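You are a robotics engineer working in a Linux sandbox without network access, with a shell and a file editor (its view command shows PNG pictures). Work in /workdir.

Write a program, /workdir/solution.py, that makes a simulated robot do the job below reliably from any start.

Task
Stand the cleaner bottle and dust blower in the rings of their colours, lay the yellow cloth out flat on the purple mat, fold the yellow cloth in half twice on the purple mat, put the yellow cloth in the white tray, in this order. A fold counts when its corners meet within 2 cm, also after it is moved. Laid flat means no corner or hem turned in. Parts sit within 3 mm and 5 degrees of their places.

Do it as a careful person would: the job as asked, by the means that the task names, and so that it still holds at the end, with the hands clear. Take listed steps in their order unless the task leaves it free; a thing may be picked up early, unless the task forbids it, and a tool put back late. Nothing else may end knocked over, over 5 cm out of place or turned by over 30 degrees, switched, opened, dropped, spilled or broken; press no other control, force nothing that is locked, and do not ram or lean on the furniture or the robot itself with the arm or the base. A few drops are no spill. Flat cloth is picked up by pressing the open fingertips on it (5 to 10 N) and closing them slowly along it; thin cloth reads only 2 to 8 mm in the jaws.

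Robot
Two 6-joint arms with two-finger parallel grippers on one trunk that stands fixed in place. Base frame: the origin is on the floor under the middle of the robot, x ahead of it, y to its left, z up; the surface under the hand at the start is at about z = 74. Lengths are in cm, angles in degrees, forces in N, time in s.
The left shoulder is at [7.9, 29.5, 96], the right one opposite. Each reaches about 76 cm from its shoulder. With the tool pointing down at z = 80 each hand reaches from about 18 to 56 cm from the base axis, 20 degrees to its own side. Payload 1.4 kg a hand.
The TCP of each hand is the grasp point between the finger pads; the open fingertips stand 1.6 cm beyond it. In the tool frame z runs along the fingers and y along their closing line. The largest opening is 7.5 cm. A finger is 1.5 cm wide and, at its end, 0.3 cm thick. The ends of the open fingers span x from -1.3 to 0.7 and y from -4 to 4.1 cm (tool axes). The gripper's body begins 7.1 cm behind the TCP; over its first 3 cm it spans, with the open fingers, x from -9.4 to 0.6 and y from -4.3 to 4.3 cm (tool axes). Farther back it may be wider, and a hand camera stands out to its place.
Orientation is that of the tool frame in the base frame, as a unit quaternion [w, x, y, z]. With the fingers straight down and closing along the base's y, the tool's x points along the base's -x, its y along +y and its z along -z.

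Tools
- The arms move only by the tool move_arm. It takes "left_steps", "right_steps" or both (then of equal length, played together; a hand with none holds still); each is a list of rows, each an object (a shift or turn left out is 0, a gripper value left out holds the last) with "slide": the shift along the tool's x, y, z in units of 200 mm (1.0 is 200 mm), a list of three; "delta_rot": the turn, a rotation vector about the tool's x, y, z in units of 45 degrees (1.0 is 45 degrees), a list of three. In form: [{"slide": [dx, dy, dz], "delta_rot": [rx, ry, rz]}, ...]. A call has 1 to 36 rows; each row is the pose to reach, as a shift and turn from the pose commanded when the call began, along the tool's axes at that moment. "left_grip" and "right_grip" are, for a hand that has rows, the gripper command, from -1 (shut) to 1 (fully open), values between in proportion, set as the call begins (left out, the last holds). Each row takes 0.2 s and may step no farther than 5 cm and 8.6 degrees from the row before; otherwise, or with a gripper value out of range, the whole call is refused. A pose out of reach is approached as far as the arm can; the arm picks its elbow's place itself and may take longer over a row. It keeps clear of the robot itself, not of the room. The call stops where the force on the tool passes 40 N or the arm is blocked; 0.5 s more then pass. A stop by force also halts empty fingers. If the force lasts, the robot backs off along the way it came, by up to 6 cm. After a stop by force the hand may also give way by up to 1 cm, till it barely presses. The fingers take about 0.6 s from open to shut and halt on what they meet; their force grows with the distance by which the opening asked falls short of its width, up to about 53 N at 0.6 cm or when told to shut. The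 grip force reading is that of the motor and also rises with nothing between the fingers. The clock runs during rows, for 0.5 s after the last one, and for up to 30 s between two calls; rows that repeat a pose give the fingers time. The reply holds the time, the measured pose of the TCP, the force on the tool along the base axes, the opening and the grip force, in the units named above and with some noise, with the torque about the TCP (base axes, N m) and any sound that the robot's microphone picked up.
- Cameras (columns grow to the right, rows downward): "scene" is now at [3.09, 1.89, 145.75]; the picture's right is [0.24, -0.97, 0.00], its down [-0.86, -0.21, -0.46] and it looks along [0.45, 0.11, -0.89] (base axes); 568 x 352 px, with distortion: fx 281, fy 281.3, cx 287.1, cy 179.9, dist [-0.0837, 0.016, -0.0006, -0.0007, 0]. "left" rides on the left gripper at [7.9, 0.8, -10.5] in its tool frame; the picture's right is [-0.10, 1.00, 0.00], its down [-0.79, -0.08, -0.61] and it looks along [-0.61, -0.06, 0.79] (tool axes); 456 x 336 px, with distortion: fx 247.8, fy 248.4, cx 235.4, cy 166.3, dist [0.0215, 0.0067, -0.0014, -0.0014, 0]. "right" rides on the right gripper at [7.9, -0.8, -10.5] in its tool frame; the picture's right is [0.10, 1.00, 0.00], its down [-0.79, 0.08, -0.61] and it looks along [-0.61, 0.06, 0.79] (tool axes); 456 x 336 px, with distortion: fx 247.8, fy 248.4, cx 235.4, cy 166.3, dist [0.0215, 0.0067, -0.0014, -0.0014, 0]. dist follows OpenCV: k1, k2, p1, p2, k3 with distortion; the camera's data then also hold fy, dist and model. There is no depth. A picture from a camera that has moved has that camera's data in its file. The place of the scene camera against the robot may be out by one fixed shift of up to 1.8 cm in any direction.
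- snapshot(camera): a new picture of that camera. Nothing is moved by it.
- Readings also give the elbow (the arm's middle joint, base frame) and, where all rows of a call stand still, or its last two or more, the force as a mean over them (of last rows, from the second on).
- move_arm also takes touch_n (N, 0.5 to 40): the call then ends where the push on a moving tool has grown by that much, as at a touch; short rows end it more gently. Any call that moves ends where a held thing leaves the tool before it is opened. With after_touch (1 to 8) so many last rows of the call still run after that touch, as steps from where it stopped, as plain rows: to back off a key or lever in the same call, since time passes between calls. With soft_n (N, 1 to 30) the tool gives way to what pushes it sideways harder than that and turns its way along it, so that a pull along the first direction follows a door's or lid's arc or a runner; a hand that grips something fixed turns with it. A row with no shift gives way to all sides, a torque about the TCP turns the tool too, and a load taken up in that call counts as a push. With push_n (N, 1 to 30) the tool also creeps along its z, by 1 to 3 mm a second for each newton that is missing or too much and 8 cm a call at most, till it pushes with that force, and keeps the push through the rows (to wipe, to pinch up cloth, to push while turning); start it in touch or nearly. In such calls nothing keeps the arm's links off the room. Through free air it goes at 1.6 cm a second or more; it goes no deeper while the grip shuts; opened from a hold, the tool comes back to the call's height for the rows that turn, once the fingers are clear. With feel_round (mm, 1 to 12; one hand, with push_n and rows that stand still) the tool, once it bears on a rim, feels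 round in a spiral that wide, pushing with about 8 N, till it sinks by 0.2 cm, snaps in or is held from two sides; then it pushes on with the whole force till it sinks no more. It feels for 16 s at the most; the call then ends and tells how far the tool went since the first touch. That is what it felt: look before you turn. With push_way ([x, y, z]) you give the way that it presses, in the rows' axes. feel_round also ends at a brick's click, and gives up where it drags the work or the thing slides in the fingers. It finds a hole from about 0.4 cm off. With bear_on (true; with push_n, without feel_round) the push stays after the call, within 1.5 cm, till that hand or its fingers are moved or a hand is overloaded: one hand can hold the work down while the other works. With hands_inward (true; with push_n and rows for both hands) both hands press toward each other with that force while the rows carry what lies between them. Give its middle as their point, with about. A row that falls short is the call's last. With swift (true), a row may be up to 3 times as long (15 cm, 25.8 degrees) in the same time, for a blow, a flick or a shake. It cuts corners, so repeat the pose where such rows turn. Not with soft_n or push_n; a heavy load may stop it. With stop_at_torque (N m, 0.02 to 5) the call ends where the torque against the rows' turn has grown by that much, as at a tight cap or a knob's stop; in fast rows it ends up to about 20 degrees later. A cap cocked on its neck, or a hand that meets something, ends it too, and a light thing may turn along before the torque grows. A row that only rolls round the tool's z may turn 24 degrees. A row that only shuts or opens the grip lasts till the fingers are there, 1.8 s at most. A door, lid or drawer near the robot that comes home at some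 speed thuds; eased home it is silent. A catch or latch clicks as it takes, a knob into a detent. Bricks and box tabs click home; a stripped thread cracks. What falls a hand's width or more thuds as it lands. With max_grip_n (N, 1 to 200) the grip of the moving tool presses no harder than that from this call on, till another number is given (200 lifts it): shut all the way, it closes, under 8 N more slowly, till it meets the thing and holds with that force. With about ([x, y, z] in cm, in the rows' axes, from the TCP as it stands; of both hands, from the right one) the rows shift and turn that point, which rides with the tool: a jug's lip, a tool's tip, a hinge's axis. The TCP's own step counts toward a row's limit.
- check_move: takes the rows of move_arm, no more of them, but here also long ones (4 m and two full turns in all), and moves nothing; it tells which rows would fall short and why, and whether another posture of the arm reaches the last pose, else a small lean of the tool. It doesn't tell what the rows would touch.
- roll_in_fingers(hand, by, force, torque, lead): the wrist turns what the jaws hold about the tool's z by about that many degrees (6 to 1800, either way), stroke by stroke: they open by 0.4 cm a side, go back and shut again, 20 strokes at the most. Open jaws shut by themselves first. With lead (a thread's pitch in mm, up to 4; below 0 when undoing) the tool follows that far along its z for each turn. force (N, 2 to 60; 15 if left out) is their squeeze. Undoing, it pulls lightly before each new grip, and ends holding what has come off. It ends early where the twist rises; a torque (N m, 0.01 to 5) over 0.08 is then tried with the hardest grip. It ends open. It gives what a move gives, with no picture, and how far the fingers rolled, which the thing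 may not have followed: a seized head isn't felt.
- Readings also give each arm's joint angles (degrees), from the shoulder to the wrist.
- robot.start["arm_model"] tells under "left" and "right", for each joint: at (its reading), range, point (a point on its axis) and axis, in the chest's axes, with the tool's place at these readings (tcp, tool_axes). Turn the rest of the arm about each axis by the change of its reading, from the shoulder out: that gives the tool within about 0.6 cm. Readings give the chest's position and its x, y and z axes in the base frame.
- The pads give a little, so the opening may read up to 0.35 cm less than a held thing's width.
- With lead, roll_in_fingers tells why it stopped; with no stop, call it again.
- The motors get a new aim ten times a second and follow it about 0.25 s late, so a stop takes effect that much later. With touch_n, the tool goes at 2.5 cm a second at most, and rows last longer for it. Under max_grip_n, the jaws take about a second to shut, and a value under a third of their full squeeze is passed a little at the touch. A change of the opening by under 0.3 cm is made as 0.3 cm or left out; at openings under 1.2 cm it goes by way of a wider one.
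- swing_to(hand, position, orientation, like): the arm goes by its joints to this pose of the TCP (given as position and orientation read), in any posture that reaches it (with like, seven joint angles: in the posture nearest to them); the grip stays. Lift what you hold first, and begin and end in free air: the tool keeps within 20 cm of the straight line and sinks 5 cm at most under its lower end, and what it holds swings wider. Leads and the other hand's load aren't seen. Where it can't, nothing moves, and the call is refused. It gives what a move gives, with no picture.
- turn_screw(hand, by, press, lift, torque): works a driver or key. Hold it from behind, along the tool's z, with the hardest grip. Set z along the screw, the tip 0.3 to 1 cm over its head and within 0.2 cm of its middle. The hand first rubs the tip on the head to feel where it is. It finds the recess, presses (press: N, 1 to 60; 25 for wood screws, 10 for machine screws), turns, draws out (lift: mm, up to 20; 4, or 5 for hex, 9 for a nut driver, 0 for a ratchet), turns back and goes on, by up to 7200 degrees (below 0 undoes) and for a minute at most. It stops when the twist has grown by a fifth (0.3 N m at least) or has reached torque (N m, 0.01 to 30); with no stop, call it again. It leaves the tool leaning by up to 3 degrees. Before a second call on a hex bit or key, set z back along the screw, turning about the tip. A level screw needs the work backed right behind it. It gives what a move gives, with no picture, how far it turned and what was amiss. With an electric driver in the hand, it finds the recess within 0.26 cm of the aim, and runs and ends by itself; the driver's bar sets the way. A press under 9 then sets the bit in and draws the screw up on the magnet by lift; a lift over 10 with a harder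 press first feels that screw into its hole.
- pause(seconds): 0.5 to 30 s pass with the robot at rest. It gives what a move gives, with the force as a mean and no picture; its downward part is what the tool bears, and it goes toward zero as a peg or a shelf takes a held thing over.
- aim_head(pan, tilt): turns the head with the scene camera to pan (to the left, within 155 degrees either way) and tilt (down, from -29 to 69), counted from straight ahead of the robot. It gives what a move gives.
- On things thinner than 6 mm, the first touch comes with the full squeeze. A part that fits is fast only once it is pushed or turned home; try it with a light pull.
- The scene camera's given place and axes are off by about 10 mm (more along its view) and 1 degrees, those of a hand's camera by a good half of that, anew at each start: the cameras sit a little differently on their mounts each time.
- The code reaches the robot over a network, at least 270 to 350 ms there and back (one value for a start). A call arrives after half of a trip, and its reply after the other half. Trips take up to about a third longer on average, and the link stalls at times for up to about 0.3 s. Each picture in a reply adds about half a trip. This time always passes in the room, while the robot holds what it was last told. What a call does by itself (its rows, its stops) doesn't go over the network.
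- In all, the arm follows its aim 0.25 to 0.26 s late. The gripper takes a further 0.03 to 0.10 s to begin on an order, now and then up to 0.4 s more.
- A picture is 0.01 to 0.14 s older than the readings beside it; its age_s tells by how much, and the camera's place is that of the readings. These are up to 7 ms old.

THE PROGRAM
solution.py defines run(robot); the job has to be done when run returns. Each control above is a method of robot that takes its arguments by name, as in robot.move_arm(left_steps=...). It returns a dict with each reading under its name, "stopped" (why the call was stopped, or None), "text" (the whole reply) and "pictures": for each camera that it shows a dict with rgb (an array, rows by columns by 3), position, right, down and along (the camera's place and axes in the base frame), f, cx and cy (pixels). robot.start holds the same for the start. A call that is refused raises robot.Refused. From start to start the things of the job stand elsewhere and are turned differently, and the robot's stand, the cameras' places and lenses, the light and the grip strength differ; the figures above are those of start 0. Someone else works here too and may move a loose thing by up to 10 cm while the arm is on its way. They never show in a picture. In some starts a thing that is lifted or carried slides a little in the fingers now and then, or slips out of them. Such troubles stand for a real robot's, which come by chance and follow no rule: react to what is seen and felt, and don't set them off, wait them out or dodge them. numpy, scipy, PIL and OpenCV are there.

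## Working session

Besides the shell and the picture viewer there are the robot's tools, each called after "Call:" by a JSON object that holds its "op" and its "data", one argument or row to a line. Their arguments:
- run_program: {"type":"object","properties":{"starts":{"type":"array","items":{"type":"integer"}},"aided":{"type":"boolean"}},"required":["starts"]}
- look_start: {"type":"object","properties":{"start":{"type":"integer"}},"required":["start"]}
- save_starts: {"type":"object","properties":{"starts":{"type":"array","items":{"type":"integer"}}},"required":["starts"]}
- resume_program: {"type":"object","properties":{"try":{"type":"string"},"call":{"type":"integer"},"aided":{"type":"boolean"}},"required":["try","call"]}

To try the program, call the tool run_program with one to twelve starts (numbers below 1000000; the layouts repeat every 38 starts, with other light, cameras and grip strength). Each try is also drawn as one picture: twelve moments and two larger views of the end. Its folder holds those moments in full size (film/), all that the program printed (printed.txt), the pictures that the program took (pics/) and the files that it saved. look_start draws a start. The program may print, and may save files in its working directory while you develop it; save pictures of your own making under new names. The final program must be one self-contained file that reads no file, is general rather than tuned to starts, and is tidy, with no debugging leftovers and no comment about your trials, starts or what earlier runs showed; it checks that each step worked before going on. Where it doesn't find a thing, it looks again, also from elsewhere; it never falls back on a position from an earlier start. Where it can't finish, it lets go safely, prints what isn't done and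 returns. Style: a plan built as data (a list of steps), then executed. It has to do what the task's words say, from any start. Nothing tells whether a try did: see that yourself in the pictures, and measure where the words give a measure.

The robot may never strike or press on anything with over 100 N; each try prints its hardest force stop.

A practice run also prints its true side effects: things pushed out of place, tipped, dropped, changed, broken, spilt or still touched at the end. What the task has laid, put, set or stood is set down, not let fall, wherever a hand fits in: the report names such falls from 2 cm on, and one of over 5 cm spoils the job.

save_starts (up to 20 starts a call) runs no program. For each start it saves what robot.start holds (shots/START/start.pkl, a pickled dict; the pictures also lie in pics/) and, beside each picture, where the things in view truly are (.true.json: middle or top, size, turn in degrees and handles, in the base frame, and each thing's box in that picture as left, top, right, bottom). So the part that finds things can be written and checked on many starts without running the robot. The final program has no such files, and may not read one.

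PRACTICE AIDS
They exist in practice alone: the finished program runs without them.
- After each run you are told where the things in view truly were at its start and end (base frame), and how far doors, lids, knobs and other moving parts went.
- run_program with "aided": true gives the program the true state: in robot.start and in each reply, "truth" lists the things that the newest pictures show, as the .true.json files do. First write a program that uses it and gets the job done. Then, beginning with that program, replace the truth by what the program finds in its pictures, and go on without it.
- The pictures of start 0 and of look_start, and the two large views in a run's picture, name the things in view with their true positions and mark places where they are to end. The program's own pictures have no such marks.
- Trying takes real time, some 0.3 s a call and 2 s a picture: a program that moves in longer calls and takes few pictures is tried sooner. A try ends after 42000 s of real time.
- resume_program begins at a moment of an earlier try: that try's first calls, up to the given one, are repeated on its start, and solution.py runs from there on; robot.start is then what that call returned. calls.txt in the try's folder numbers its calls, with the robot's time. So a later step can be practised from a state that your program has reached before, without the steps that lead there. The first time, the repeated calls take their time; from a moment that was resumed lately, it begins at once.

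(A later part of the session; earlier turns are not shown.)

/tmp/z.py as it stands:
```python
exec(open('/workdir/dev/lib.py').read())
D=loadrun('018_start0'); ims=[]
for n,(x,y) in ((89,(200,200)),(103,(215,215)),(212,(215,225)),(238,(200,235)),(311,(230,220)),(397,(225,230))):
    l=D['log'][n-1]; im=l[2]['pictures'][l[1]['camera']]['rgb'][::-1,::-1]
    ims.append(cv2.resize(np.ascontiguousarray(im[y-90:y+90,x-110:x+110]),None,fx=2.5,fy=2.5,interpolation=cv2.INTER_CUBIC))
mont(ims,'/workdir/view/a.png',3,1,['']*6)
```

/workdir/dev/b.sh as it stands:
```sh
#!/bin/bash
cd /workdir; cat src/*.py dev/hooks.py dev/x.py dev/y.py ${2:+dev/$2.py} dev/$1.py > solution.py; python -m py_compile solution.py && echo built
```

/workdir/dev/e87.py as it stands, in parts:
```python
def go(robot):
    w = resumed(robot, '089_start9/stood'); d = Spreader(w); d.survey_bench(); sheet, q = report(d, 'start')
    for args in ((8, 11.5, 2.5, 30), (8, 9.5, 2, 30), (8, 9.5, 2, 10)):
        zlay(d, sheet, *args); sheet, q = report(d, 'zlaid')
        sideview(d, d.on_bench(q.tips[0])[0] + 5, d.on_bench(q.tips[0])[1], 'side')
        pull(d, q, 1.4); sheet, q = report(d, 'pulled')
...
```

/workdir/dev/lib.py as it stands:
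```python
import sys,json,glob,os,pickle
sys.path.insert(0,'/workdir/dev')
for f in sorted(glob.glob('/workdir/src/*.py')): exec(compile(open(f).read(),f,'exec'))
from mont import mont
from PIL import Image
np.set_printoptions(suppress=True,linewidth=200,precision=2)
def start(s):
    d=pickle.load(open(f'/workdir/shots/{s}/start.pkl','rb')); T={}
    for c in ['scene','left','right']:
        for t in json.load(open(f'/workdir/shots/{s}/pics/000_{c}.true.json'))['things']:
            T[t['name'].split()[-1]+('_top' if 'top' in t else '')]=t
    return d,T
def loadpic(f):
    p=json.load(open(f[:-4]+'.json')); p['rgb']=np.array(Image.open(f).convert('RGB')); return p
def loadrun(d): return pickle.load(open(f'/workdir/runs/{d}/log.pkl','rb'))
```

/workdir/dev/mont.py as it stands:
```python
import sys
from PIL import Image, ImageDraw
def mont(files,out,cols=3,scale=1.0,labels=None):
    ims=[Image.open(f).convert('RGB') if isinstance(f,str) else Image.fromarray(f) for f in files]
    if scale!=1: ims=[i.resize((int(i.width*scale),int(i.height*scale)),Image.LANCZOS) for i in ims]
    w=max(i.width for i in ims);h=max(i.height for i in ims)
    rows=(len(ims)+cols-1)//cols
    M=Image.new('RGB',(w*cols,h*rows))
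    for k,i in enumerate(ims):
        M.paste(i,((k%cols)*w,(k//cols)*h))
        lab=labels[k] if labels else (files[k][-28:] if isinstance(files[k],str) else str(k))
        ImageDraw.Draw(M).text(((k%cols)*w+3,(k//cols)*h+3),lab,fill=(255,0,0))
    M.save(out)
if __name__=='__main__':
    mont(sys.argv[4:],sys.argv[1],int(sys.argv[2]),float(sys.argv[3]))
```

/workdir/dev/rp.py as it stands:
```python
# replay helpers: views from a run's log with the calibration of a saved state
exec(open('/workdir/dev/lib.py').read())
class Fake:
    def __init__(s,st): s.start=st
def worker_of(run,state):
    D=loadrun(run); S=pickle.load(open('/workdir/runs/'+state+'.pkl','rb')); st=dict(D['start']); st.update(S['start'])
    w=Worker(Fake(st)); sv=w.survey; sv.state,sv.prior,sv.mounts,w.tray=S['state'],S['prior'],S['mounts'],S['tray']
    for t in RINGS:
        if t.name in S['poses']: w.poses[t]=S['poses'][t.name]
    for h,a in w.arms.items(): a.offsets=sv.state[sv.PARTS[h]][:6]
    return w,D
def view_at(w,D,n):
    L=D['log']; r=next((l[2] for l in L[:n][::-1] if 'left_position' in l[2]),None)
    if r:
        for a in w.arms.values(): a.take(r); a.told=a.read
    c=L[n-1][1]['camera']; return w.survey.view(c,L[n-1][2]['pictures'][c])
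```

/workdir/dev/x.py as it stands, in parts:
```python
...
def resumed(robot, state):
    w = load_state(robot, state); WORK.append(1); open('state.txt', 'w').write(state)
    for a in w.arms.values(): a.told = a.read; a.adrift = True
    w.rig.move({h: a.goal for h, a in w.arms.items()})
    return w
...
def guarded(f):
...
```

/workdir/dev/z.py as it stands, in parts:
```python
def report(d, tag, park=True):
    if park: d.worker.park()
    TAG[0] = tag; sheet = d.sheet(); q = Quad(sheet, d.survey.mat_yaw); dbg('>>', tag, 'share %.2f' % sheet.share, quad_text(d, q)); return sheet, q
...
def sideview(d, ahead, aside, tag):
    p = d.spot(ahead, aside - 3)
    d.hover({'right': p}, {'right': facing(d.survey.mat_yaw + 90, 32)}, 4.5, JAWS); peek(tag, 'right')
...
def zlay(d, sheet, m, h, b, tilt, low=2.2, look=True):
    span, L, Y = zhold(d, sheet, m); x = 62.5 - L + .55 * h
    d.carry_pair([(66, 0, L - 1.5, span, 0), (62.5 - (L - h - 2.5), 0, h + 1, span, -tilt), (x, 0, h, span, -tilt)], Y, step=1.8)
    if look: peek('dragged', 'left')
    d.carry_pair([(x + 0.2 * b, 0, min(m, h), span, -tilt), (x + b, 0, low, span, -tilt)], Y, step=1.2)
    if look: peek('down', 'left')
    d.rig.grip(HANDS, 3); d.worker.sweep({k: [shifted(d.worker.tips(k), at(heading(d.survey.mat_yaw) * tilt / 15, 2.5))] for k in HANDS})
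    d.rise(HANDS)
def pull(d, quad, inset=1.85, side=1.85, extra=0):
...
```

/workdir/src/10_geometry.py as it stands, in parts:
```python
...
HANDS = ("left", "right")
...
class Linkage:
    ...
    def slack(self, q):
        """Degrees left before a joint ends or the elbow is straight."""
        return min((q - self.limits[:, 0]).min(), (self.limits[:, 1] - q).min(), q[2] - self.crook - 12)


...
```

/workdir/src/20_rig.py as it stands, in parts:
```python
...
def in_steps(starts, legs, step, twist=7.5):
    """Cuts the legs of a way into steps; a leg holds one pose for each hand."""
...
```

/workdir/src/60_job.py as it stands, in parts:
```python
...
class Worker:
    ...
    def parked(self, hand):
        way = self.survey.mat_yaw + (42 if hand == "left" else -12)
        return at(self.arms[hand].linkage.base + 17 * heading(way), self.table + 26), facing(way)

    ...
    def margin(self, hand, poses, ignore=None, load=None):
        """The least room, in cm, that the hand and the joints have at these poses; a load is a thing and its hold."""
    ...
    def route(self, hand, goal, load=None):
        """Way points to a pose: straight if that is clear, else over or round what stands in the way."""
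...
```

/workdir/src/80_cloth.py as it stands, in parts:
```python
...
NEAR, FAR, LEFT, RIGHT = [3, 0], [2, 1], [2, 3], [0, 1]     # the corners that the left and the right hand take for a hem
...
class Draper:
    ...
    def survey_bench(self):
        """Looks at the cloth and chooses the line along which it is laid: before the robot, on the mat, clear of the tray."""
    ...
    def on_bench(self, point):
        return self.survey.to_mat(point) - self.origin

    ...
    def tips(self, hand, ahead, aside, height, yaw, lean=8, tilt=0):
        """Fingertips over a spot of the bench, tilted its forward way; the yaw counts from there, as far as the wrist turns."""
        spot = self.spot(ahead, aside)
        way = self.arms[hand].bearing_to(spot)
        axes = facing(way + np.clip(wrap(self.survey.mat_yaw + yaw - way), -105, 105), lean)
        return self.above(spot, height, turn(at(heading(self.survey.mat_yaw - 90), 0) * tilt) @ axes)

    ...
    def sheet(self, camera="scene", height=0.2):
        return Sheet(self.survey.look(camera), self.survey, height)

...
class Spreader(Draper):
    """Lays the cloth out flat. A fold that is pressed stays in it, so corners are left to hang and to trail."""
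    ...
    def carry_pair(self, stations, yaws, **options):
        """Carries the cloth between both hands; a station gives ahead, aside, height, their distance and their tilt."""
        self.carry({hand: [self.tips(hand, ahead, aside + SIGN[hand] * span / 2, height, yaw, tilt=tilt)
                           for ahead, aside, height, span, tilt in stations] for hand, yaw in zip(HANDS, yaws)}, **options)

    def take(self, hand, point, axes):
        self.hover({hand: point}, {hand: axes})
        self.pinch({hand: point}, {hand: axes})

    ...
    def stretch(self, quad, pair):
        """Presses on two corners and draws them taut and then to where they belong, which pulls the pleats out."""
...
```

View /workdir/view/a.png

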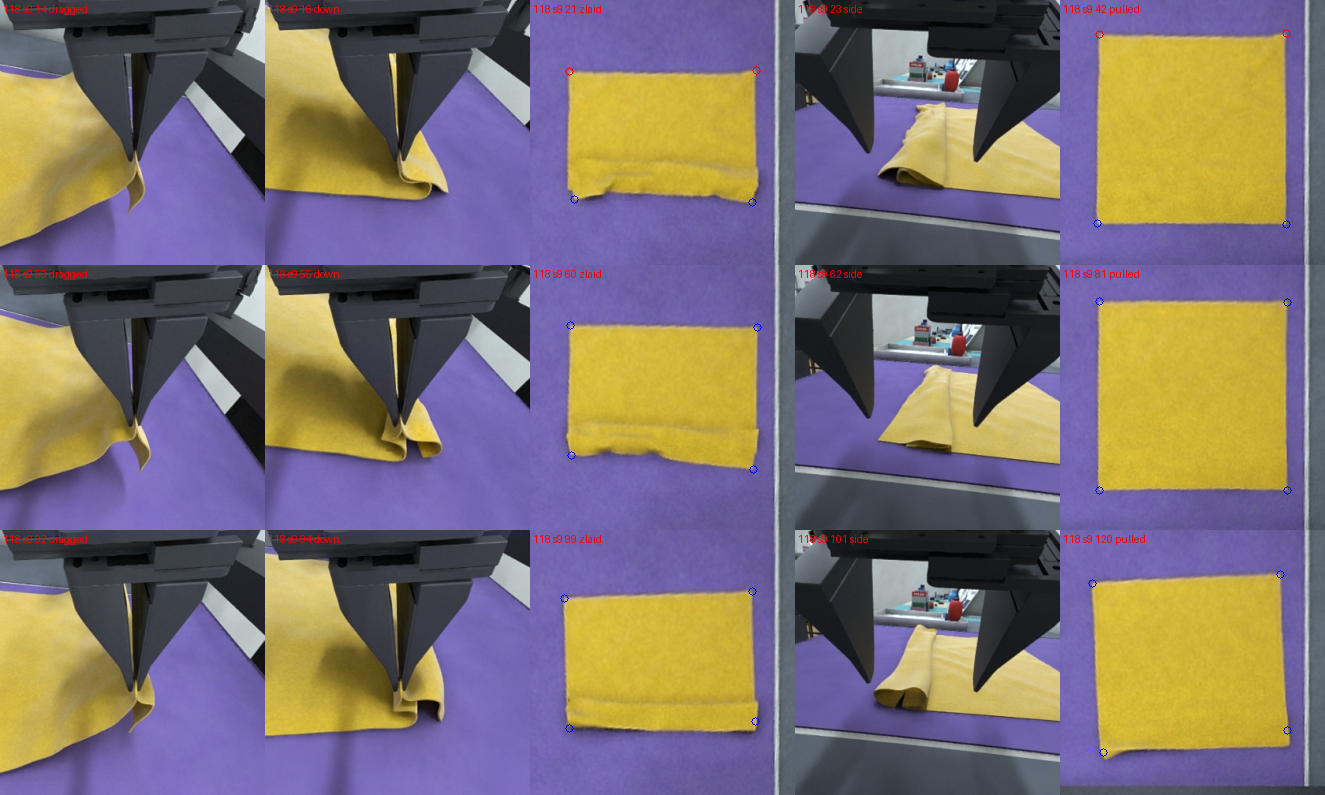

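```bash
cd /workdir && for s in 1 8 21 34 3; do echo s$s; grep -E '<(zed|stretched)>|slide|-- lay ' runs/116_start$s/dbg.txt | cut -c1-170 | head -12; done; python dev/tv.py x.8 c6 mark w25 116_start1 116_start8 116_start21 116_start34 zed stretched
```

```text
s1
[185] -- lay (-1.00, 5.50) t=435
[193]   <zed> t=460 open 0.75 top 2.5 (37.9 -17.2 0.1) (64.1 -13.8 2.1) (61.3 20.5 0.1) (35.7 17.4 0.5) sides [26.5 34.5 25.9 34.7]
[200]    slide left [38. 15.] by [-0.   0.3] right [ 40. -15.] by [ 0.1 -1.2]
[205]    slide left [38. 16.] by [-10.1  -0.6] right [ 40. -16.] by [-8.5 -0.5]
[213]   <stretched> t=499 open 0.95 top 2.1 (28.6 -18.1 0.5) (63.3 -14.0 2.1) (60.4 20.4 0.1) (25.4 15.4 0.1) sides [35.  34.6 35.4 33.6]
[220]    slide left [28. 14.] by [-0.1  1.2] right [ 30. -16.] by [ 0.1 -1.2]
[225]    slide left [28. 15.] by [-0.9 -0.1] right [ 30. -17.] by [-0.2 -0. ]
[233]   <stretched> t=535 open 0.96 top 2.1 (28.6 -18.5 0.1) (63.2 -13.8 2.1) (60.0 20.6 0.1) (24.7 15.5 0.1) sides [35.  34.6 35.8 34.2]
[241] -- lay (1.00, 5.50) t=561
[249]   <zed> t=585 open 0.70 top 3.2 (29.1 -19.4 0.1) (53.5 -16.6 0.8) (51.6 17.5 0.1) (27.3 15.6 0.1) sides [24.6 34.2 24.4 35. ]
[255]    slide left [49. 15.] by [ 0.  -0.1] right [ 52. -15.] by [ 0.1 -2.1]
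[260]    slide left [49. 15.] by [11.8  0.8] right [ 52. -17.] by [11.2  0.8]
s8
[204] -- lay (-1.00, 5.50) t=428
[212]   <zed> t=453 open 0.73 top 2.4 (35.8 21.3 0.5) (36.9 -12.4 0.1) (62.3 -13.0 0.1) (61.4 19.4 0.1) sides [33.6 25.4 32.4 25.7]
[218]    slide left [38. 16.] by [-0.   0.7] right [ 39. -14.] by [ 0.  -1.7]
[224]    slide left [38. 16.] by [-9.2 -0.3] right [ 39. -16.] by [-10.3  -0.3]
[231]   <stretched> t=488 open 0.98 top 1.1 (27.7 21.5 0.6) (25.9 -13.7 0.1) (61.2 -14.4 0.1) (60.4 18.8 0.1) sides [35.2 35.3 33.2 32.9]
[237]    slide left [29. 16.] by [-0.  -0.7] right [ 28. -16.] by [-0.1 -1.6]
[242]    slide left [29. 15.] by [-3.   0.2] right [ 28. -17.] by [-0.4  0. ]
[251]   <stretched> t=521 open 0.99 top 0.9 (24.5 20.5 0.6) (25.6 -14.9 0.1) (60.8 -13.8 0.1) (58.7 18.9 0.1) sides [35.4 35.2 32.8 34.3]
[259] -- lay (-1.00, 5.50) t=543
[267]   <zed> t=568 open 0.77 top 2.3 (37.4 21.7 0.6) (36.4 -13.2 0.1) (62.5 -14.4 0.1) (63.0 18.4 0.1) sides [34.9 26.1 32.8 25.9]
[273]    slide left [39. 16.] by [0.  0.2] right [ 39. -16.] by [-0.  -0.7]
[278]    slide left [39. 16.] by [-8.9  0.3] right [ 39. -16.] by [-9.7  0.3]
s21
[243] -- lay (-1.00, 5.50) t=520
[251]   <zed> t=546 open 0.75 top 3.4 (37.3 17.4 0.1) (62.8 16.4 0.9) (63.2 -17.7 0.1) (36.2 -15.7 1.5) sides [25.5 34.1 27.1 33.1]
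[258]    slide left [39. 16.] by [-0.  -0.2] right [ 39. -14.] by [-0.1 -2.5]
[263]    slide left [39. 16.] by [-10.4   0.2] right [ 39. -17.] by [-9.6  0.2]
[271]   <stretched> t=583 open 0.77 top 2.9 (26.5 16.7 0.1) (53.3 17.1 0.9) (54.9 -17.8 0.1) (27.2 -17.6 1.3) sides [26.8 35.  27.7 34.3]
[277]    slide left [51. 16.] by [7.4 0.1] right [28. 15.] by [-2. -0.]
[283]    slide left [59. 16.] by [-0.   0.7] right [26. 16.] by [-0.   0.9]
[293]   <stretched> t=630 open 0.85 top 2.1 (25.0 18.1 0.1) (60.2 17.2 1.3) (56.2 -17.8 0.1) (29.0 -14.1 1.4) sides [35.2 35.2 27.5 32.5]
[299]    slide left [59. 16.] by [0.7 4.4] right [ 54. -16.] by [0.8 4.8]
[303]    slide left [60. 20.] by [-0.6  0.1] right [ 56. -11.] by [ 7.9 -1.3]
[313]   <stretched> t=669 open 0.93 top 1.7 (27.1 19.3 0.1) (60.8 22.1 1.0) (65.4 -12.3 0.1) (32.0 -13.2 1.4) sides [33.8 34.6 33.4 32.9]
[321] -- lay (1.00, 5.50) t=691
s34
[222] -- lay (-1.00, 5.50) t=566
[230]   <zed> t=591 open 0.72 top 2.7 (36.6 17.2 0.1) (62.4 12.9 1.4) (59.4 -21.0 0.6) (34.9 -14.9 1.4) sides [26.2 34.1 25.2 32.1]
[236]    slide left [38. 16.] by [-0.   0.9] right [ 40. -17.] by [-0.  1.]
[241]    slide left [38. 16.] by [-9.5 -0.4] right [ 40. -16.] by [-13.9  -0.6]
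[248]   <stretched> t=626 open 0.73 top 2.0 (28.3 17.8 0.1) (54.0 10.3 1.3) (46.7 -23.6 0.6) (23.6 -12.9 1.3) sides [26.8 34.7 25.4 31.1]
[254]    slide left [52. 10.] by [1.3 5.5] right [ 45. -21.] by [1.1 4.8]
[260]    slide left [54. 15.] by [ 8.4 -2. ] right [ 47. -16.] by [12.5 -2.9]
[268]   <stretched> t=667 open 0.93 top 2.0 (33.2 20.0 0.1) (64.4 13.4 1.5) (59.5 -20.8 0.3) (27.3 -11.9 1.7) sides [31.9 34.6 33.5 32.5]
[274]    slide left [63. 13.] by [ 1.1 -0.2] right [35. 18.] by [-2.6  0.5]
[280]    slide left [64. 13.] by [0.2 1.2] right [32. 20.] by [0. 0.]
[289]   <stretched> t=711 open 0.98 top 1.7 (31.6 21.2 0.1) (65.7 13.8 1.5) (59.3 -20.2 0.2) (27.3 -11.8 1.7) sides [34.9 34.7 33.1 33.3]
[297] -- lay (-1.00, 5.50) t=738
s3
[246] -- lay (-1.00, 5.50) t=574
[254]   <zed> t=599 open 0.72 top 2.9 (60.2 -19.5 0.1) (36.9 -16.4 0.5) (36.1 17.8 0.1) (61.7 14.8 1.4) sides [23.4 34.2 25.8 34.4]
[260]    slide left [38. 15.] by [-0.1  1.6] right [ 39. -17.] by [-0.1  1.4]
[265]    slide left [38. 17.] by [-9.5 -0.5] right [ 39. -16.] by [-13.3  -0.7]
[272]   <stretched> t=634 open 0.95 top 1.8 (57.0 -19.5 0.1) (23.3 -14.8 0.1) (26.5 19.1 0.1) (58.8 15.3 1.4) sides [33.9 34.1 32.6 34.9]
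[278]    slide left [57. 14.] by [0.1 1.9] right [ 55. -17.] by [0.  0.5]
[284]    slide left [58. 15.] by [ 3.  -0.2] right [ 55. -17.] by [ 3.7 -0.3]
[292]   <stretched> t=670 open 0.98 top 1.4 (60.7 -18.1 0.1) (26.1 -14.9 0.9) (27.6 19.7 0.1) (62.0 16.5 1.4) sides [34.7 34.6 34.6 34.7]
```

View /workdir/view/a.png

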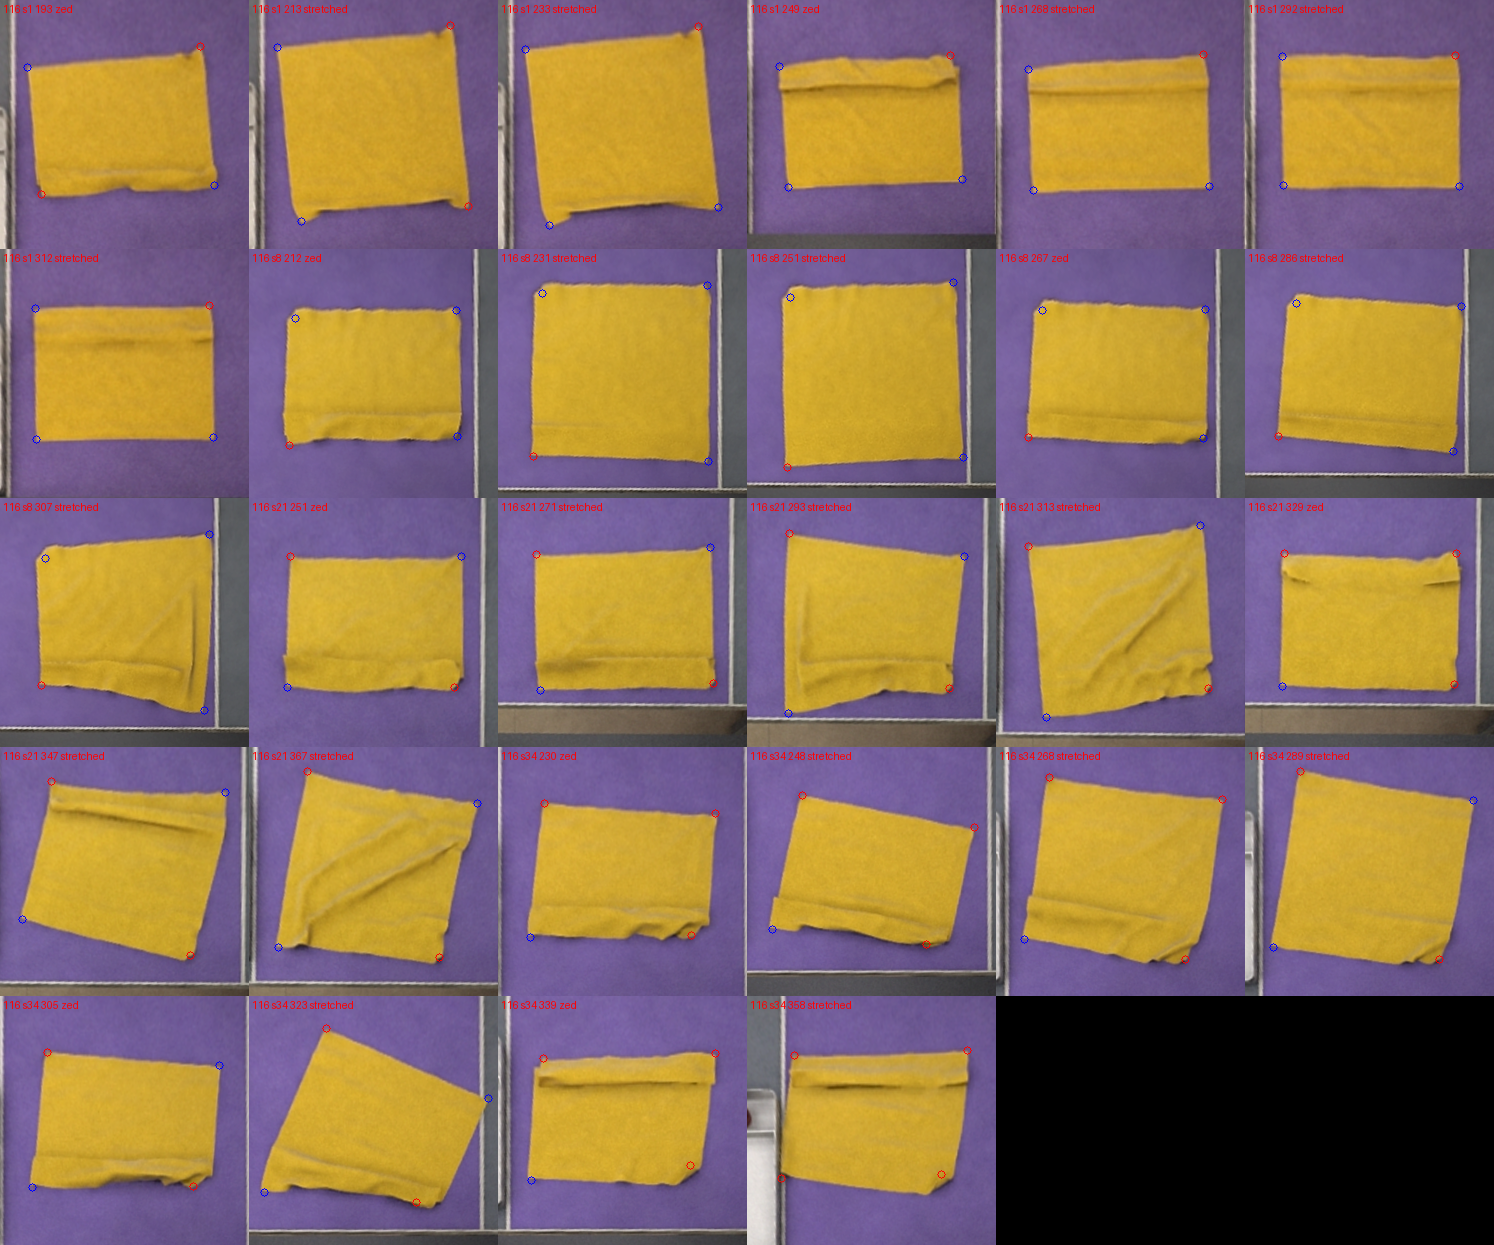

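```bash
cd /workdir && python - <<'EOF'
s=open('dev/z.py').read()
s=s.replace("d.carry_pair([(x + 0.2 * b, 0, min(m, h), span, -tilt), (x + b, 0, low, span, -tilt)], Y, step=1.2)","d.carry_pair([(x, 0, m - 0.5, span, -tilt), (x + b, 0, m - 4.5, span, -tilt), (x + b, 0, low, span, -tilt)], Y, step=1.2)")
open('dev/z.py','w').write(s)
EOF
cat > dev/e88.py <<'EOF'
def go(robot):
    w = resumed(robot, '089_start9/stood'); d = Spreader(w); d.survey_bench(); sheet, q = report(d, 'start')
    for args in ((8, 11, 3.5, 45), (8, 10, 3.5, 45), (8, 11, 5, 30), (7, 10, 3, 45)):
        zlay(d, sheet, *args); sheet, q = report(d, 'zlaid')
        sideview(d, d.on_bench(q.tips[0])[0] + 5, d.on_bench(q.tips[0])[1], 'side')
        pull(d, q, 1.2, 1.4); sheet, q = report(d, 'pulled')
        if sheet.share < 0.93: d.stretch(q, FAR); sheet, q = report(d, 'pulled')
run = guarded(go)
EOF
bash dev/b.sh e88 z
```

```text
built
```

Call:
{"op": "resume_program", "data": {
  "try": "089_start9",
  "call": 127,
  "aided": true
}}

```text
start 9: the program ran to its end; ended at 606 s after 160 calls; force stops 0; side effects: none; picture: runs/119_start9/film.png
truly, at the start (base frame, cm): blue screen cleaner bottle middle [41.1, 13.7, 81.2], turned -42.0 degrees; red dust blower middle [38.4, 1.0, 80.4], turned -60.0 degrees; yellow cloth middle [43.7, -37.0, 76.0], its own corners [[39.2, -33.6, 74.1], [36.5, -43.1, 74.1], [51.5, -36.6, 74.1], [42.5, -29.6, 76.3]], 24% lying open; purple mat top [49.6, 3.6, 74.0], turned -90.0 degrees; white tray top [31.8, 41.9, 74.4], turned -90.0 degrees; white tray middle [35.6, 41.9, 75.8], turned -90.0 degrees; red-taped hard disk middle [32.6, 69.8, 79.6], turned -90.0 degrees; disk holder middle [32.6, 69.8, 75.6], turned -90.0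 degrees; hard disk middle [32.6, 83.2, 80.4], turned -90.0 degrees
truly, at the end (base frame, cm): blue screen cleaner bottle middle [48.0, 46.9, 81.6], turned 8.0 degrees; red dust blower middle [48.2, 36.9, 80.8], turned 20.0 degrees; yellow cloth middle [44.6, 0.5, 74.1], its own corners [[26.5, 17.6, 74.1], [61.8, 18.8, 74.1], [62.9, -16.8, 74.1], [27.2, -17.9, 74.1]], 99% lying open; purple mat top [49.6, 3.6, 74.0], turned -90.0 degrees; white tray top [31.8, 41.9, 74.4], turned -90.0 degrees; white tray middle [35.6, 41.9, 75.8], turned -90.0 degrees
```

```bash
cd /workdir && r=$(ls runs | tail -1) && grep -E '<|!!|CRASH|TROUBLE' runs/$r/dbg.txt | cut -c1-210 && python dev/tv.py x.8 c5 mark w25 $r dragged down zlaid side pulled
```

```text
[2]   <survey_bench> t=251 open 0.84 top 3.3 (38.0 21.6 0.1) (65.6 16.4 0.1) (66.4 -14.8 0.9) (31.5 -13.1 0.1) sides [28.1 31.2 35.  35.3]
[3]   <start> t=251 open 0.84 top 3.3 (38.0 21.6 0.1) (65.6 16.4 0.1) (66.4 -14.8 0.9) (31.5 -13.1 0.1) sides [28.1 31.2 35.  35.3]
[21]   <zlaid> t=298 open 0.68 top 1.7 (39.7 17.1 0.1) (63.4 17.6 0.3) (63.4 -17.4 0.1) (38.7 -17.1 0.1) sides [23.7 35.  24.7 34.2]
[43]   <pulled> t=339 open 1.00 top 0.6 (27.7 18.2 0.1) (63.2 17.7 0.3) (63.1 -17.5 0.1) (27.3 -17.4 0.1) sides [35.5 35.2 35.8 35.6]
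[61]   <zlaid> t=391 open 0.67 top 1.8 (39.1 16.6 0.1) (63.4 17.4 0.2) (63.2 -17.9 0.1) (38.6 -16.6 0.1) sides [24.3 35.3 24.6 33.2]
[82]   <pulled> t=432 open 1.00 top 0.6 (27.7 17.9 0.1) (63.4 17.4 0.2) (63.1 -17.9 0.1) (27.5 -17.7 0.1) sides [35.7 35.3 35.6 35.6]
[100]   <zlaid> t=479 open 0.68 top 1.3 (39.6 17.4 0.5) (63.3 17.5 0.2) (63.3 -17.8 0.1) (39.3 -17.5 0.1) sides [23.7 35.3 24.  34.9]
[122]   <pulled> t=521 open 1.00 top 0.5 (27.5 17.8 0.1) (63.3 17.5 0.2) (63.2 -17.8 0.1) (27.4 -17.9 0.1) sides [35.8 35.3 35.8 35.7]
[140]   <zlaid> t=568 open 0.71 top 1.8 (37.8 16.8 0.1) (62.7 18.5 0.1) (64.1 -16.9 0.1) (38.8 -17.8 0.8) sides [25.  35.4 25.3 34.6]
[160]   <pulled> t=605 open 0.99 top 0.7 (27.4 17.3 0.1) (62.7 18.5 0.1) (63.8 -17.1 0.1) (28.1 -18.2 0.1) sides [35.3 35.6 35.7 35.5]
```

View /workdir/view/a.png

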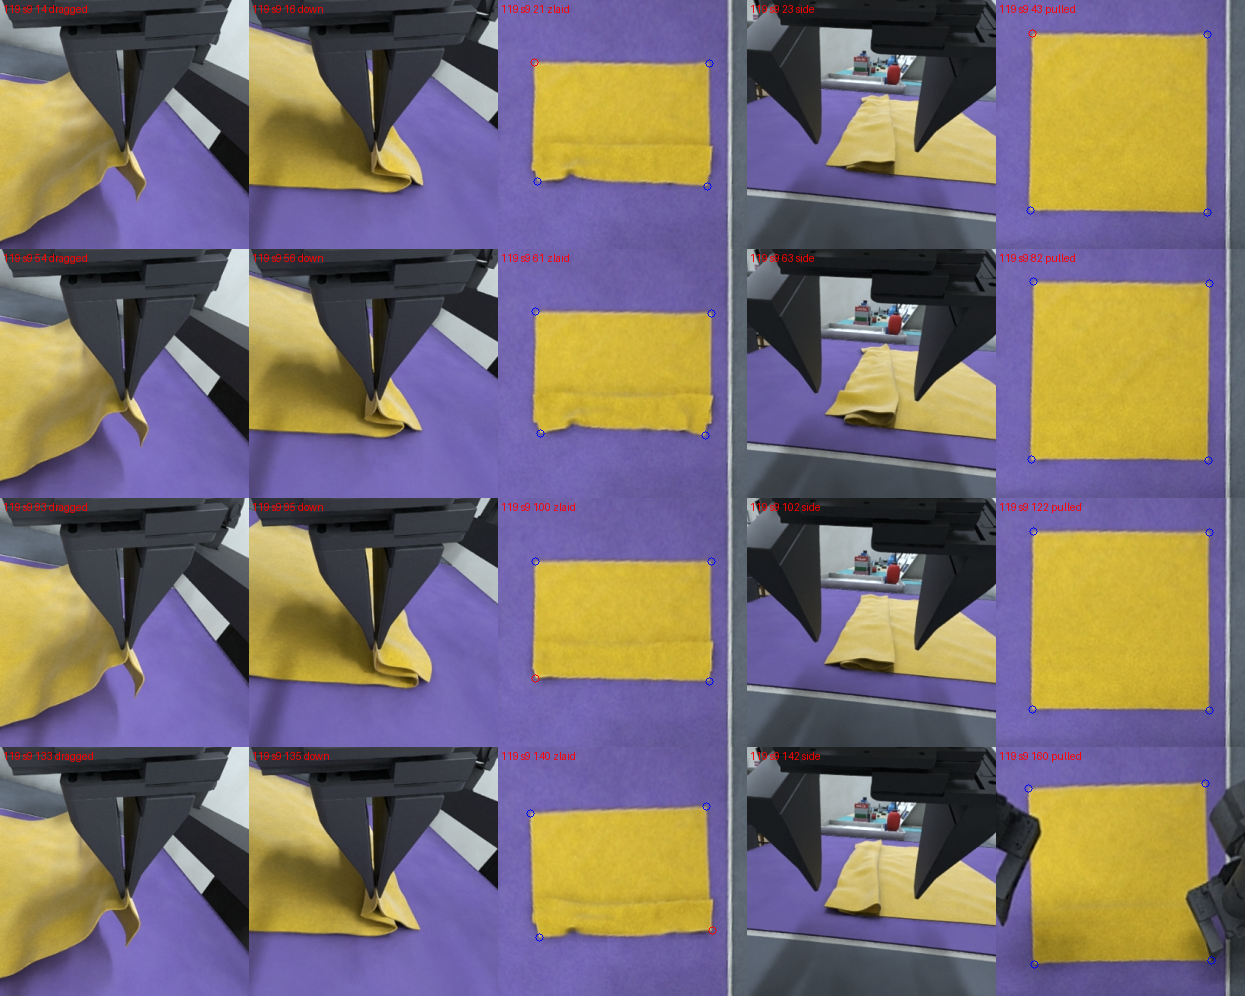

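```bash
cd /workdir && tail -12 runs/119_start9/dbg.txt | cut -c1-220; python - <<'EOF'
import pickle,numpy as np
D=pickle.load(open('/workdir/runs/119_start9/log.pkl','rb'))
for i,(n,kw,r,dt) in enumerate(D['log']):
    if i>=150: print(i+1,n,{k:(v if not isinstance(v,list) else np.round(v,2).tolist()) for k,v in kw.items()},r.get('t'),r.get('left_position'),r.get('right_position'),r.get('stopped'),[ (k,v) for k,v in r.items() if 'reach' in k or 'short' in k])
EOF
```

```text
[114]    slide left [41. 16.] by [-12.6   0.2] right [ 41. -17.] by [-12.1   0.2]
[122]   <pulled> t=521 open 1.00 top 0.5 (27.5 17.8 0.1) (63.3 17.5 0.2) (63.2 -17.8 0.1) (27.4 -17.9 0.1) sides [35.8 35.3 35.8 35.7]
[122] >> pulled share 1.01 ang [ 94.  97. 102.  97.] tipsides [35.4 34.8 35.3 35.4] sides [35.7 35.3 35.7 35.9] ragged 0.3 blunt [0.2 0.3 0.5 0.3] dents [0. 0. 0. 0.] mid [45.4  0.1] yaw -0
[130]    pinched left [34.7 16.4] yaw -90 lean 8 gap 0.22 right [ 34.5 -16.3] yaw 90 lean 8 gap 0.22
[140]   <zlaid> t=568 open 0.71 top 1.8 (37.8 16.8 0.1) (62.7 18.5 0.1) (64.1 -16.9 0.1) (38.8 -17.8 0.8) sides [25.  35.4 25.3 34.6]
[140] >> zlaid share 0.71 ang [102.  98. 103. 117.] tipsides [24.7 34.7 24.5 34.5] sides [25.1 35.4 25.1 35.8] ragged 1.2 blunt [0.3 0.3 0.5 1.1] dents [0.  0.  0.  0.9] mid [50.9  0.5] yaw 2
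[149]    slide left [39. 15.] by [-0.   1.1] right [ 40. -16.] by [ 0.  -0.5]
[153]    slide left [39. 16.] by [-11.2  -0.4] right [ 40. -16.] by [-11.1  -0.4]
[159]    REACH left hand  row 6 (row 6: joint 4 at its end (1 is at the shoulder); short by 0.4 cm and 0.0 degrees)
[160]   <pulled> t=605 open 0.99 top 0.7 (27.4 17.3 0.1) (62.7 18.5 0.1) (63.8 -17.1 0.1) (28.1 -18.2 0.1) sides [35.3 35.6 35.7 35.5]
[160] >> pulled share 0.97 ang [ 80.  99. 104.  97.] tipsides [35.4 35.1 34.8 35.3] sides [35.6 35.5 35.2 35.1] ragged 4.0 blunt [0.2 0.4 0.4 0.3] dents [4.3 0.  1.8 0.1] mid [45.6  0.4] yaw 1
[160] == END t=605
151 move_arm {'push_n': 4, 'push_way': [-0.11, -0.0, 0.99], 'left_steps': 2, 'right_steps': 2} 590.9 [38.55, 16.54, 76.0] [38.85, -17.17, 75.8] None []
152 move_arm {'push_n': 4, 'push_way': [-0.1, -0.0, 0.99], 'left_steps': 2, 'right_steps': 2} 592.1 [38.53, 16.81, 75.95] [38.88, -17.22, 75.78] None []
153 move_arm {'push_n': 4, 'push_way': [-0.1, -0.01, 0.99], 'left_steps': 1, 'right_steps': 1} 593.1 [38.5, 16.74, 76.0] [38.88, -17.13, 75.79] None []
154 move_arm {'push_n': 4, 'push_way': [-0.1, -0.01, 0.99], 'left_steps': 16, 'right_steps': 16} 597.1 [28.2, 16.83, 76.0] [29.76, -17.59, 75.68] None []
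155 move_arm {'push_n': 4, 'push_way': [-0.06, -0.0, 1.0], 'left_steps': 3, 'right_steps': 3} 598.6 [27.37, 17.17, 75.94] [27.99, -17.87, 75.73] None []
156 move_arm {'push_n': 4, 'push_way': [-0.01, -0.01, 1.0], 'right_steps': 2} 599.8 [27.37, 17.17, 75.94] [27.64, -17.86, 75.76] None []
157 move_arm {'push_n': 4, 'push_way': [-0.09, -0.01, 1.0], 'left_steps': 2, 'right_steps': 2} 601.0 [27.43, 17.23, 75.99] [27.84, -17.95, 75.79] None []
158 move_arm {'left_steps': 4, 'right_steps': 4} 602.7 [27.31, 17.27, 81.71] [27.43, -18.26, 81.61] None []
159 move_arm {'right_steps': 16, 'right_grip': 1.0, 'left_steps': 16, 'left_grip': 1.0} 605.0 [26.14, 20.06, 100.17] [26.66, -20.02, 83.95] None [('left hand out of reach, approached as far as the arm can', 'row 6 (row 6: joint 4 at its end (1 is at the shoulder); short by 0.4 cm and 0.0 degrees)')]
160 snapshot {'camera': 'scene'} None None None None []
```

```bash
cd /workdir && tail -4 runs/119_start9/calls.txt | cut -c1-400; grep -h REACH runs/11[0-9]_*/dbg.txt | sed -E 's/^\[[0-9]+\] +//' | cut -c1-130 | sort | uniq -c | sort -rn | head -20; grep -h STOPPED runs/11[0-9]_*/dbg.txt | cut -c1-170 | head; cat dev/rp.py; cat dev/mock.py | head -70
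```

```text
284 601.0 s move_arm
285 602.7 s move_arm
286 605.0 s move_arm
287 605.3 s snapshot
      1 REACH right hand row 8 (row 8: joint 4 at its end (1 is at the shoulder); short by 0.1 cm and 6.0 degrees)
      1 REACH right hand row 24 (row 24: the arm is stretched; short by 1.3 cm and 4.0 degrees)
      1 REACH right hand row 1 (row 1: the arm can't take that pose from this posture; short by 0.0 cm and 3.0 degrees)
      1 REACH left hand  row 6 (row 6: joint 4 at its end (1 is at the shoulder); short by 0.4 cm and 0.0 degrees)
[120]    STOPPED stopped in row 2 (right hand): the held thing left the tool; the commanded pose is now the measured one
[289]    STOPPED stopped in row 3 (left hand): the held thing left the tool; the commanded pose is now the measured one
# replay helpers: views from a run's log with the calibration of a saved state
exec(open('/workdir/dev/lib.py').read())
class Fake:
    def __init__(s,st): s.start=st
def worker_of(run,state):
    D=loadrun(run); S=pickle.load(open('/workdir/runs/'+state+'.pkl','rb')); st=dict(D['start']); st.update(S['start'])
    w=Worker(Fake(st)); sv=w.survey; sv.state,sv.prior,sv.mounts,w.tray=S['state'],S['prior'],S['mounts'],S['tray']
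    for t in RINGS:
        if t.name in S['poses']: w.poses[t]=S['poses'][t.name]
    for h,a in w.arms.items(): a.offsets=sv.state[sv.PARTS[h]][:6]
    return w,D
def view_at(w,D,n):
    L=D['log']; r=next((l[2] for l in L[:n][::-1] if 'left_position' in l[2]),None)
    if r:
        for a in w.arms.values(): a.take(r); a.told=a.read
    c=L[n-1][1]['camera']; return w.survey.view(c,L[n-1][2]['pictures'][c])
# kinematic stand-in for the robot with a painted cloth: finds crashes and tight spots in the cloth steps
exec(open('/workdir/dev/lib.py').read())
class Mock:
    class Refused(Exception): pass
    def __init__(s,n):
        s.start,s.T=start(n); s.pose={h:Arm(h,s.start).read for h in HANDS}; s.gap={h:7.5 for h in HANDS}; s.t=0; s.poly=None
        s.mount={}
        for h in HANDS:
            v=View(s.start['pictures'][h]); s.mount[h]=((v.position-s.pose[h][0])@s.pose[h][1], s.pose[h][1].T@v.axes)
    def reply(s):
        r={'stopped':None,'t':s.t}
        for h in HANDS:
            x,y,z,w=Rotation.from_matrix(s.pose[h][1]).as_quat(); r.update({h+'_position':s.pose[h][0],h+'_orientation':[w,x,y,z],h+'_finger_gap':s.gap[h],h+'_ft_force':[0,0,0]})
        return r
    def move_arm(s,**k):
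        w=s.w; rows={}
        for h in HANDS:
            if h+'_steps' in k:
                p,a=w.arms[h].told; rows[h]=[(p+a@np.array(r.get('slide',[0,0,0]))*20,a@turn(np.array(r.get('delta_rot',[0,0,0]))*45)) for r in k[h+'_steps']]
                if h+'_grip' in k: s.gap[h]=max(.25,(k[h+'_grip']+1)*3.75)
        n=len(next(iter(rows.values()))); s.t+=n*.2+.9
        import sys; f=sys._getframe(1); names=[]
        while f: names.append(f.f_code.co_name); f=f.f_back
        name='<'.join(x for x in names if x not in('call','move','sweep','carry','<module>','travel','run_all'))
        worst={}
        for i in range(n):
            for h in rows: s.pose[h]=rows[h][i]
            room=room_between(*[w.arms[h].balls(s.pose[h]) for h in HANDS]); worst['room']=min(worst.get('room',(99,)),(room-4,i))
            for h in rows:
                b=hand_balls(s.gap[h]); pts=s.pose[h][0]+b[:,:3]@s.pose[h][1].T
                worst[h+' free']=min(worst.get(h+' free',(99,)),((w.free_space(pts,None)-b[:,3]).min()-1,i))
                worst[h+' table']=min(worst.get(h+' table',(99,)),((pts[:,2]-74-b[:,3])[b[:,2]<-3].min(),i))
                worst[h+' slack']=min(worst.get(h+' slack',(99,)),(w.arms[h].slack(s.pose[h])/4-.5,i))
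        bad={k:'%.1f@%d/%d'%(v[0],v[1],n) for k,v in worst.items() if v[0]<0}
        if bad: print('    ',name,bad)
        if 'push_n' in k:
            for h in rows: p,a=s.pose[h]; s.pose[h]=at(p,74-TIP*a[2,2]+abs(a[2,1])*(s.gap[h]/2+.3)),a
        return s.reply()
    def aim_head(s,**k): return s.reply()
    def snapshot(s,camera):
        pic=dict(s.start['pictures'][camera])
        if camera in HANDS:
            p,a=s.pose[camera]; pos,ax=p+a@s.mount[camera][0],a@s.mount[camera][1]
        else: pos=np.array(pic['position']); ax=turn([0,0,bearing(s.w.survey.from_mat([0,3]))])@turn([0,60,0])@np.array([[0,0,1],[-1,0,0],[0,-1,0.]])
        pic.update(position=pos,right=ax[:,0],down=ax[:,1],along=ax[:,2]); v=View(pic)
        im=np.zeros(pic['rgb'].shape,np.uint8); im[:]=(100,60,170)
        P=s.poly() if callable(s.poly) else s.poly
        P=np.vstack([np.linspace(a,b,30) for a,b in zip(P,np.roll(P,-1,0))]); P=at(P,74.2); P=P[(P-pos)@ax[:,2]>3]
        cv2.fillPoly(im,[np.round(v.project(P)*8).astype(np.int32)],(200,160,20),cv2.LINE_AA,3); pic['rgb']=im
        return dict(s.reply(),pictures={camera:pic})
def run_all(n):
    r=Mock(n); w=r.w=Worker(r); T=r.T; yaw=-45 if n==14 else 0
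    w.survey.state[33:36]=*T['mat_top']['top'][:2],yaw
    tr=T.get('tray') or T.get('tray_top'); w.tray=(np.array((tr.get('centre') or tr['top'])[:2]),yaw); w.locate_tray=lambda v:True
    for t in RINGS: w.poses[t]=w.in_tray(RING_SPOTS[t]),np.eye(3)
    print('start',n,'mat',w.survey.mat_middle,'tray',w.survey.to_mat(w.tray[0]))
    for h in HANDS: r.pose[h]=w.parked(h); w.arms[h].take(r.reply()); w.arms[h].told=w.arms[h].read
    d=Spreader(w); f=Folder(w); r.poly=np.array([[30,-10],[40,-10],[40,0],[30,0.]]); d.survey_bench()
    box=lambda x0,x1,y0,y1: np.array([d.spot(*p) for p in ((x0,y0),(x1,y0),(x1,y1),(x0,y1))])
    def step(name,fn):
        try: t=r.t; fn(); print('  ',name,'ok %.0fs'%(r.t-t))
        except Setback as e: print('  ',name,'SETBACK',e); d.put_down(); f.put_down()
    def hook(obj,name,poly):
        old=getattr(obj,name)
        def g(*a,**k): x=old(*a,**k); r.poly=poly; return x
        setattr(obj,name,g)
    def rect(c,way,dp,wd): return np.array([c+x*dp/2*heading(yaw+way)+y*wd/2*heading(yaw+way+90) for x,y in ((-1,-1),(1,-1),(1,1),(-1,1))])
    if 'S' in MODE:
        r.poly=np.array([w.survey.from_mat(p) for p in ((-20,-42),(-3,-40),(0,-28),(-18,-26))])
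        hook(d,'trail',lambda:np.array([d.place_of('right')+x*unit(d.spot(38,14)-d.place_of('right') if n!=28 else heading(130))+y*left_of(heading(90 if n!=28 else 130)) for x,y in ((-3,0),(30,-10),(46,0),(30,10))]) if not hasattr(d,'_k') else d._k)
```

```bash
cd /workdir && cat dev/lib.py; cat > /tmp/t1.py <<'EOF'
exec(open('/workdir/dev/rp.py').read())
w,D=worker_of('119_start9','089_start9/stood')
for n in (41,120,158):
    r=D['log'][n-1][2]
    for a in w.arms.values(): a.take(r); a.told=a.read
    for h in HANDS:
        arm=w.arms[h]; way=w.route(h,w.parked(h)); rows=[x[0] for x in in_steps([arm.goal],zip(way),3,20)]
        print(n,h,'joints',arm.joints.round(),'start margin %.1f goal %.1f'%(w.margin(h,[arm.goal]),w.margin(h,[w.parked(h)])))
        print('  ',[p[0].round().tolist() for p in way]); print('  ',[round(float(w.margin(h,[p])),1) for p in rows],[round(float(arm.slack(p))) for p in rows])
EOF
python /tmp/t1.py
```

```text
import sys,json,glob,os,pickle
sys.path.insert(0,'/workdir/dev')
for f in sorted(glob.glob('/workdir/src/*.py')): exec(compile(open(f).read(),f,'exec'))
from mont import mont
from PIL import Image
np.set_printoptions(suppress=True,linewidth=200,precision=2)
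def start(s):
    d=pickle.load(open(f'/workdir/shots/{s}/start.pkl','rb')); T={}
    for c in ['scene','left','right']:
        for t in json.load(open(f'/workdir/shots/{s}/pics/000_{c}.true.json'))['things']:
            T[t['name'].split()[-1]+('_top' if 'top' in t else '')]=t
    return d,T
def loadpic(f):
    p=json.load(open(f[:-4]+'.json')); p['rgb']=np.array(Image.open(f).convert('RGB')); return p
def loadrun(d): return pickle.load(open(f'/workdir/runs/{d}/log.pkl','rb'))
41 left joints [ 30.  18. 124.  40.  89.  -3.] start margin 3.6 goal 1.1
   [[31.0, 22.0, 100.0], [31.0, 27.0, 100.0], [30.0, 32.0, 100.0], [27.0, 36.0, 100.0], [24.0, 40.0, 100.0], [19.0, 41.0, 100.0]]
   [5.9, 8.4, 7.4, 5.9, 4.3, 2.8, 1.3, 1.3, 1.4, 1.4, 1.4, 1.5, 1.5, 1.4, 1.4, 1.3, 1.1] [42, 36, 30, 23, 17, 11, 5, 5, 5, 6, 6, 6, 6, 6, 6, 5, 4]
41 right joints [ 30.  18. 125.  41.  88.  -2.] start margin 3.4 goal 0.9
   [[27.0, -19.0, 84.0], [26.0, -22.0, 87.0], [25.0, -25.0, 91.0], [24.0, -29.0, 95.0], [23.0, -32.0, 98.0], [23.0, -34.0, 100.0]]
   [4.1, 4.9, 5.6, 4.6, 3.5, 2.5, 1.7, 1.3, 1.8, 2.2, 1.5, 0.9] [45, 43, 39, 35, 31, 26, 22, 17, 13, 9, 6, 4]
120 left joints [ 31.  18. 124.  40.  90.  -2.] start margin 3.4 goal 1.1
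   [[31.0, 21.0, 100.0], [31.0, 26.0, 100.0], [30.0, 32.0, 100.0], [27.0, 36.0, 100.0], [24.0, 40.0, 100.0], [19.0, 41.0, 100.0]]
   [5.7, 8.3, 7.4, 5.9, 4.4, 2.9, 1.4, 1.4, 1.4, 1.5, 1.5, 1.5, 1.5, 1.4, 1.4, 1.3, 1.1] [42, 36, 30, 24, 18, 12, 5, 6, 6, 6, 6, 6, 6, 6, 6, 5, 4]
120 right joints [ 30.  18. 125.  41.  88.  -2.] start margin 3.5 goal 0.9
   [[27.0, -19.0, 84.0], [26.0, -22.0, 87.0], [25.0, -25.0, 91.0], [24.0, -29.0, 95.0], [23.0, -32.0, 98.0], [23.0, -34.0, 100.0]]
   [4.1, 4.9, 5.5, 4.5, 3.5, 2.5, 1.7, 1.3, 1.8, 2.2, 1.5, 0.9] [45, 43, 39, 35, 31, 26, 21, 17, 13, 9, 6, 4]
158 left joints [ 32.  25. 116.  49.  91.  -3.] start margin 5.0 goal 1.1
   [[27.0, 20.0, 100.0], [25.0, 24.0, 100.0], [23.0, 29.0, 100.0], [21.0, 34.0, 100.0], [20.0, 38.0, 100.0], [19.0, 41.0, 100.0]]
   [7.0, 7.1, 5.7, 4.3, 2.9, 1.5, -0.0, 0.2, 0.4, 0.5, 0.5, 0.5, 0.6, 0.7, 0.8, 1.0, 1.1] [34, 28, 23, 17, 12, 6, 0, 1, 1, 2, 2, 2, 2, 3, 3, 4, 4]
158 right joints [ 29.  19. 123.  41.  89.  -2.] start margin 3.9 goal 0.9
   [[28.0, -19.0, 84.0], [27.0, -22.0, 87.0], [26.0, -26.0, 91.0], [25.0, -29.0, 95.0], [23.0, -32.0, 98.0], [23.0, -34.0, 100.0]]
   [4.5, 5.2, 6.1, 5.0, 3.9, 2.9, 2.0, 1.5, 2.0, 2.2, 1.5, 0.9] [45, 42, 39, 35, 31, 26, 22, 17, 13, 9, 6, 4]
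```

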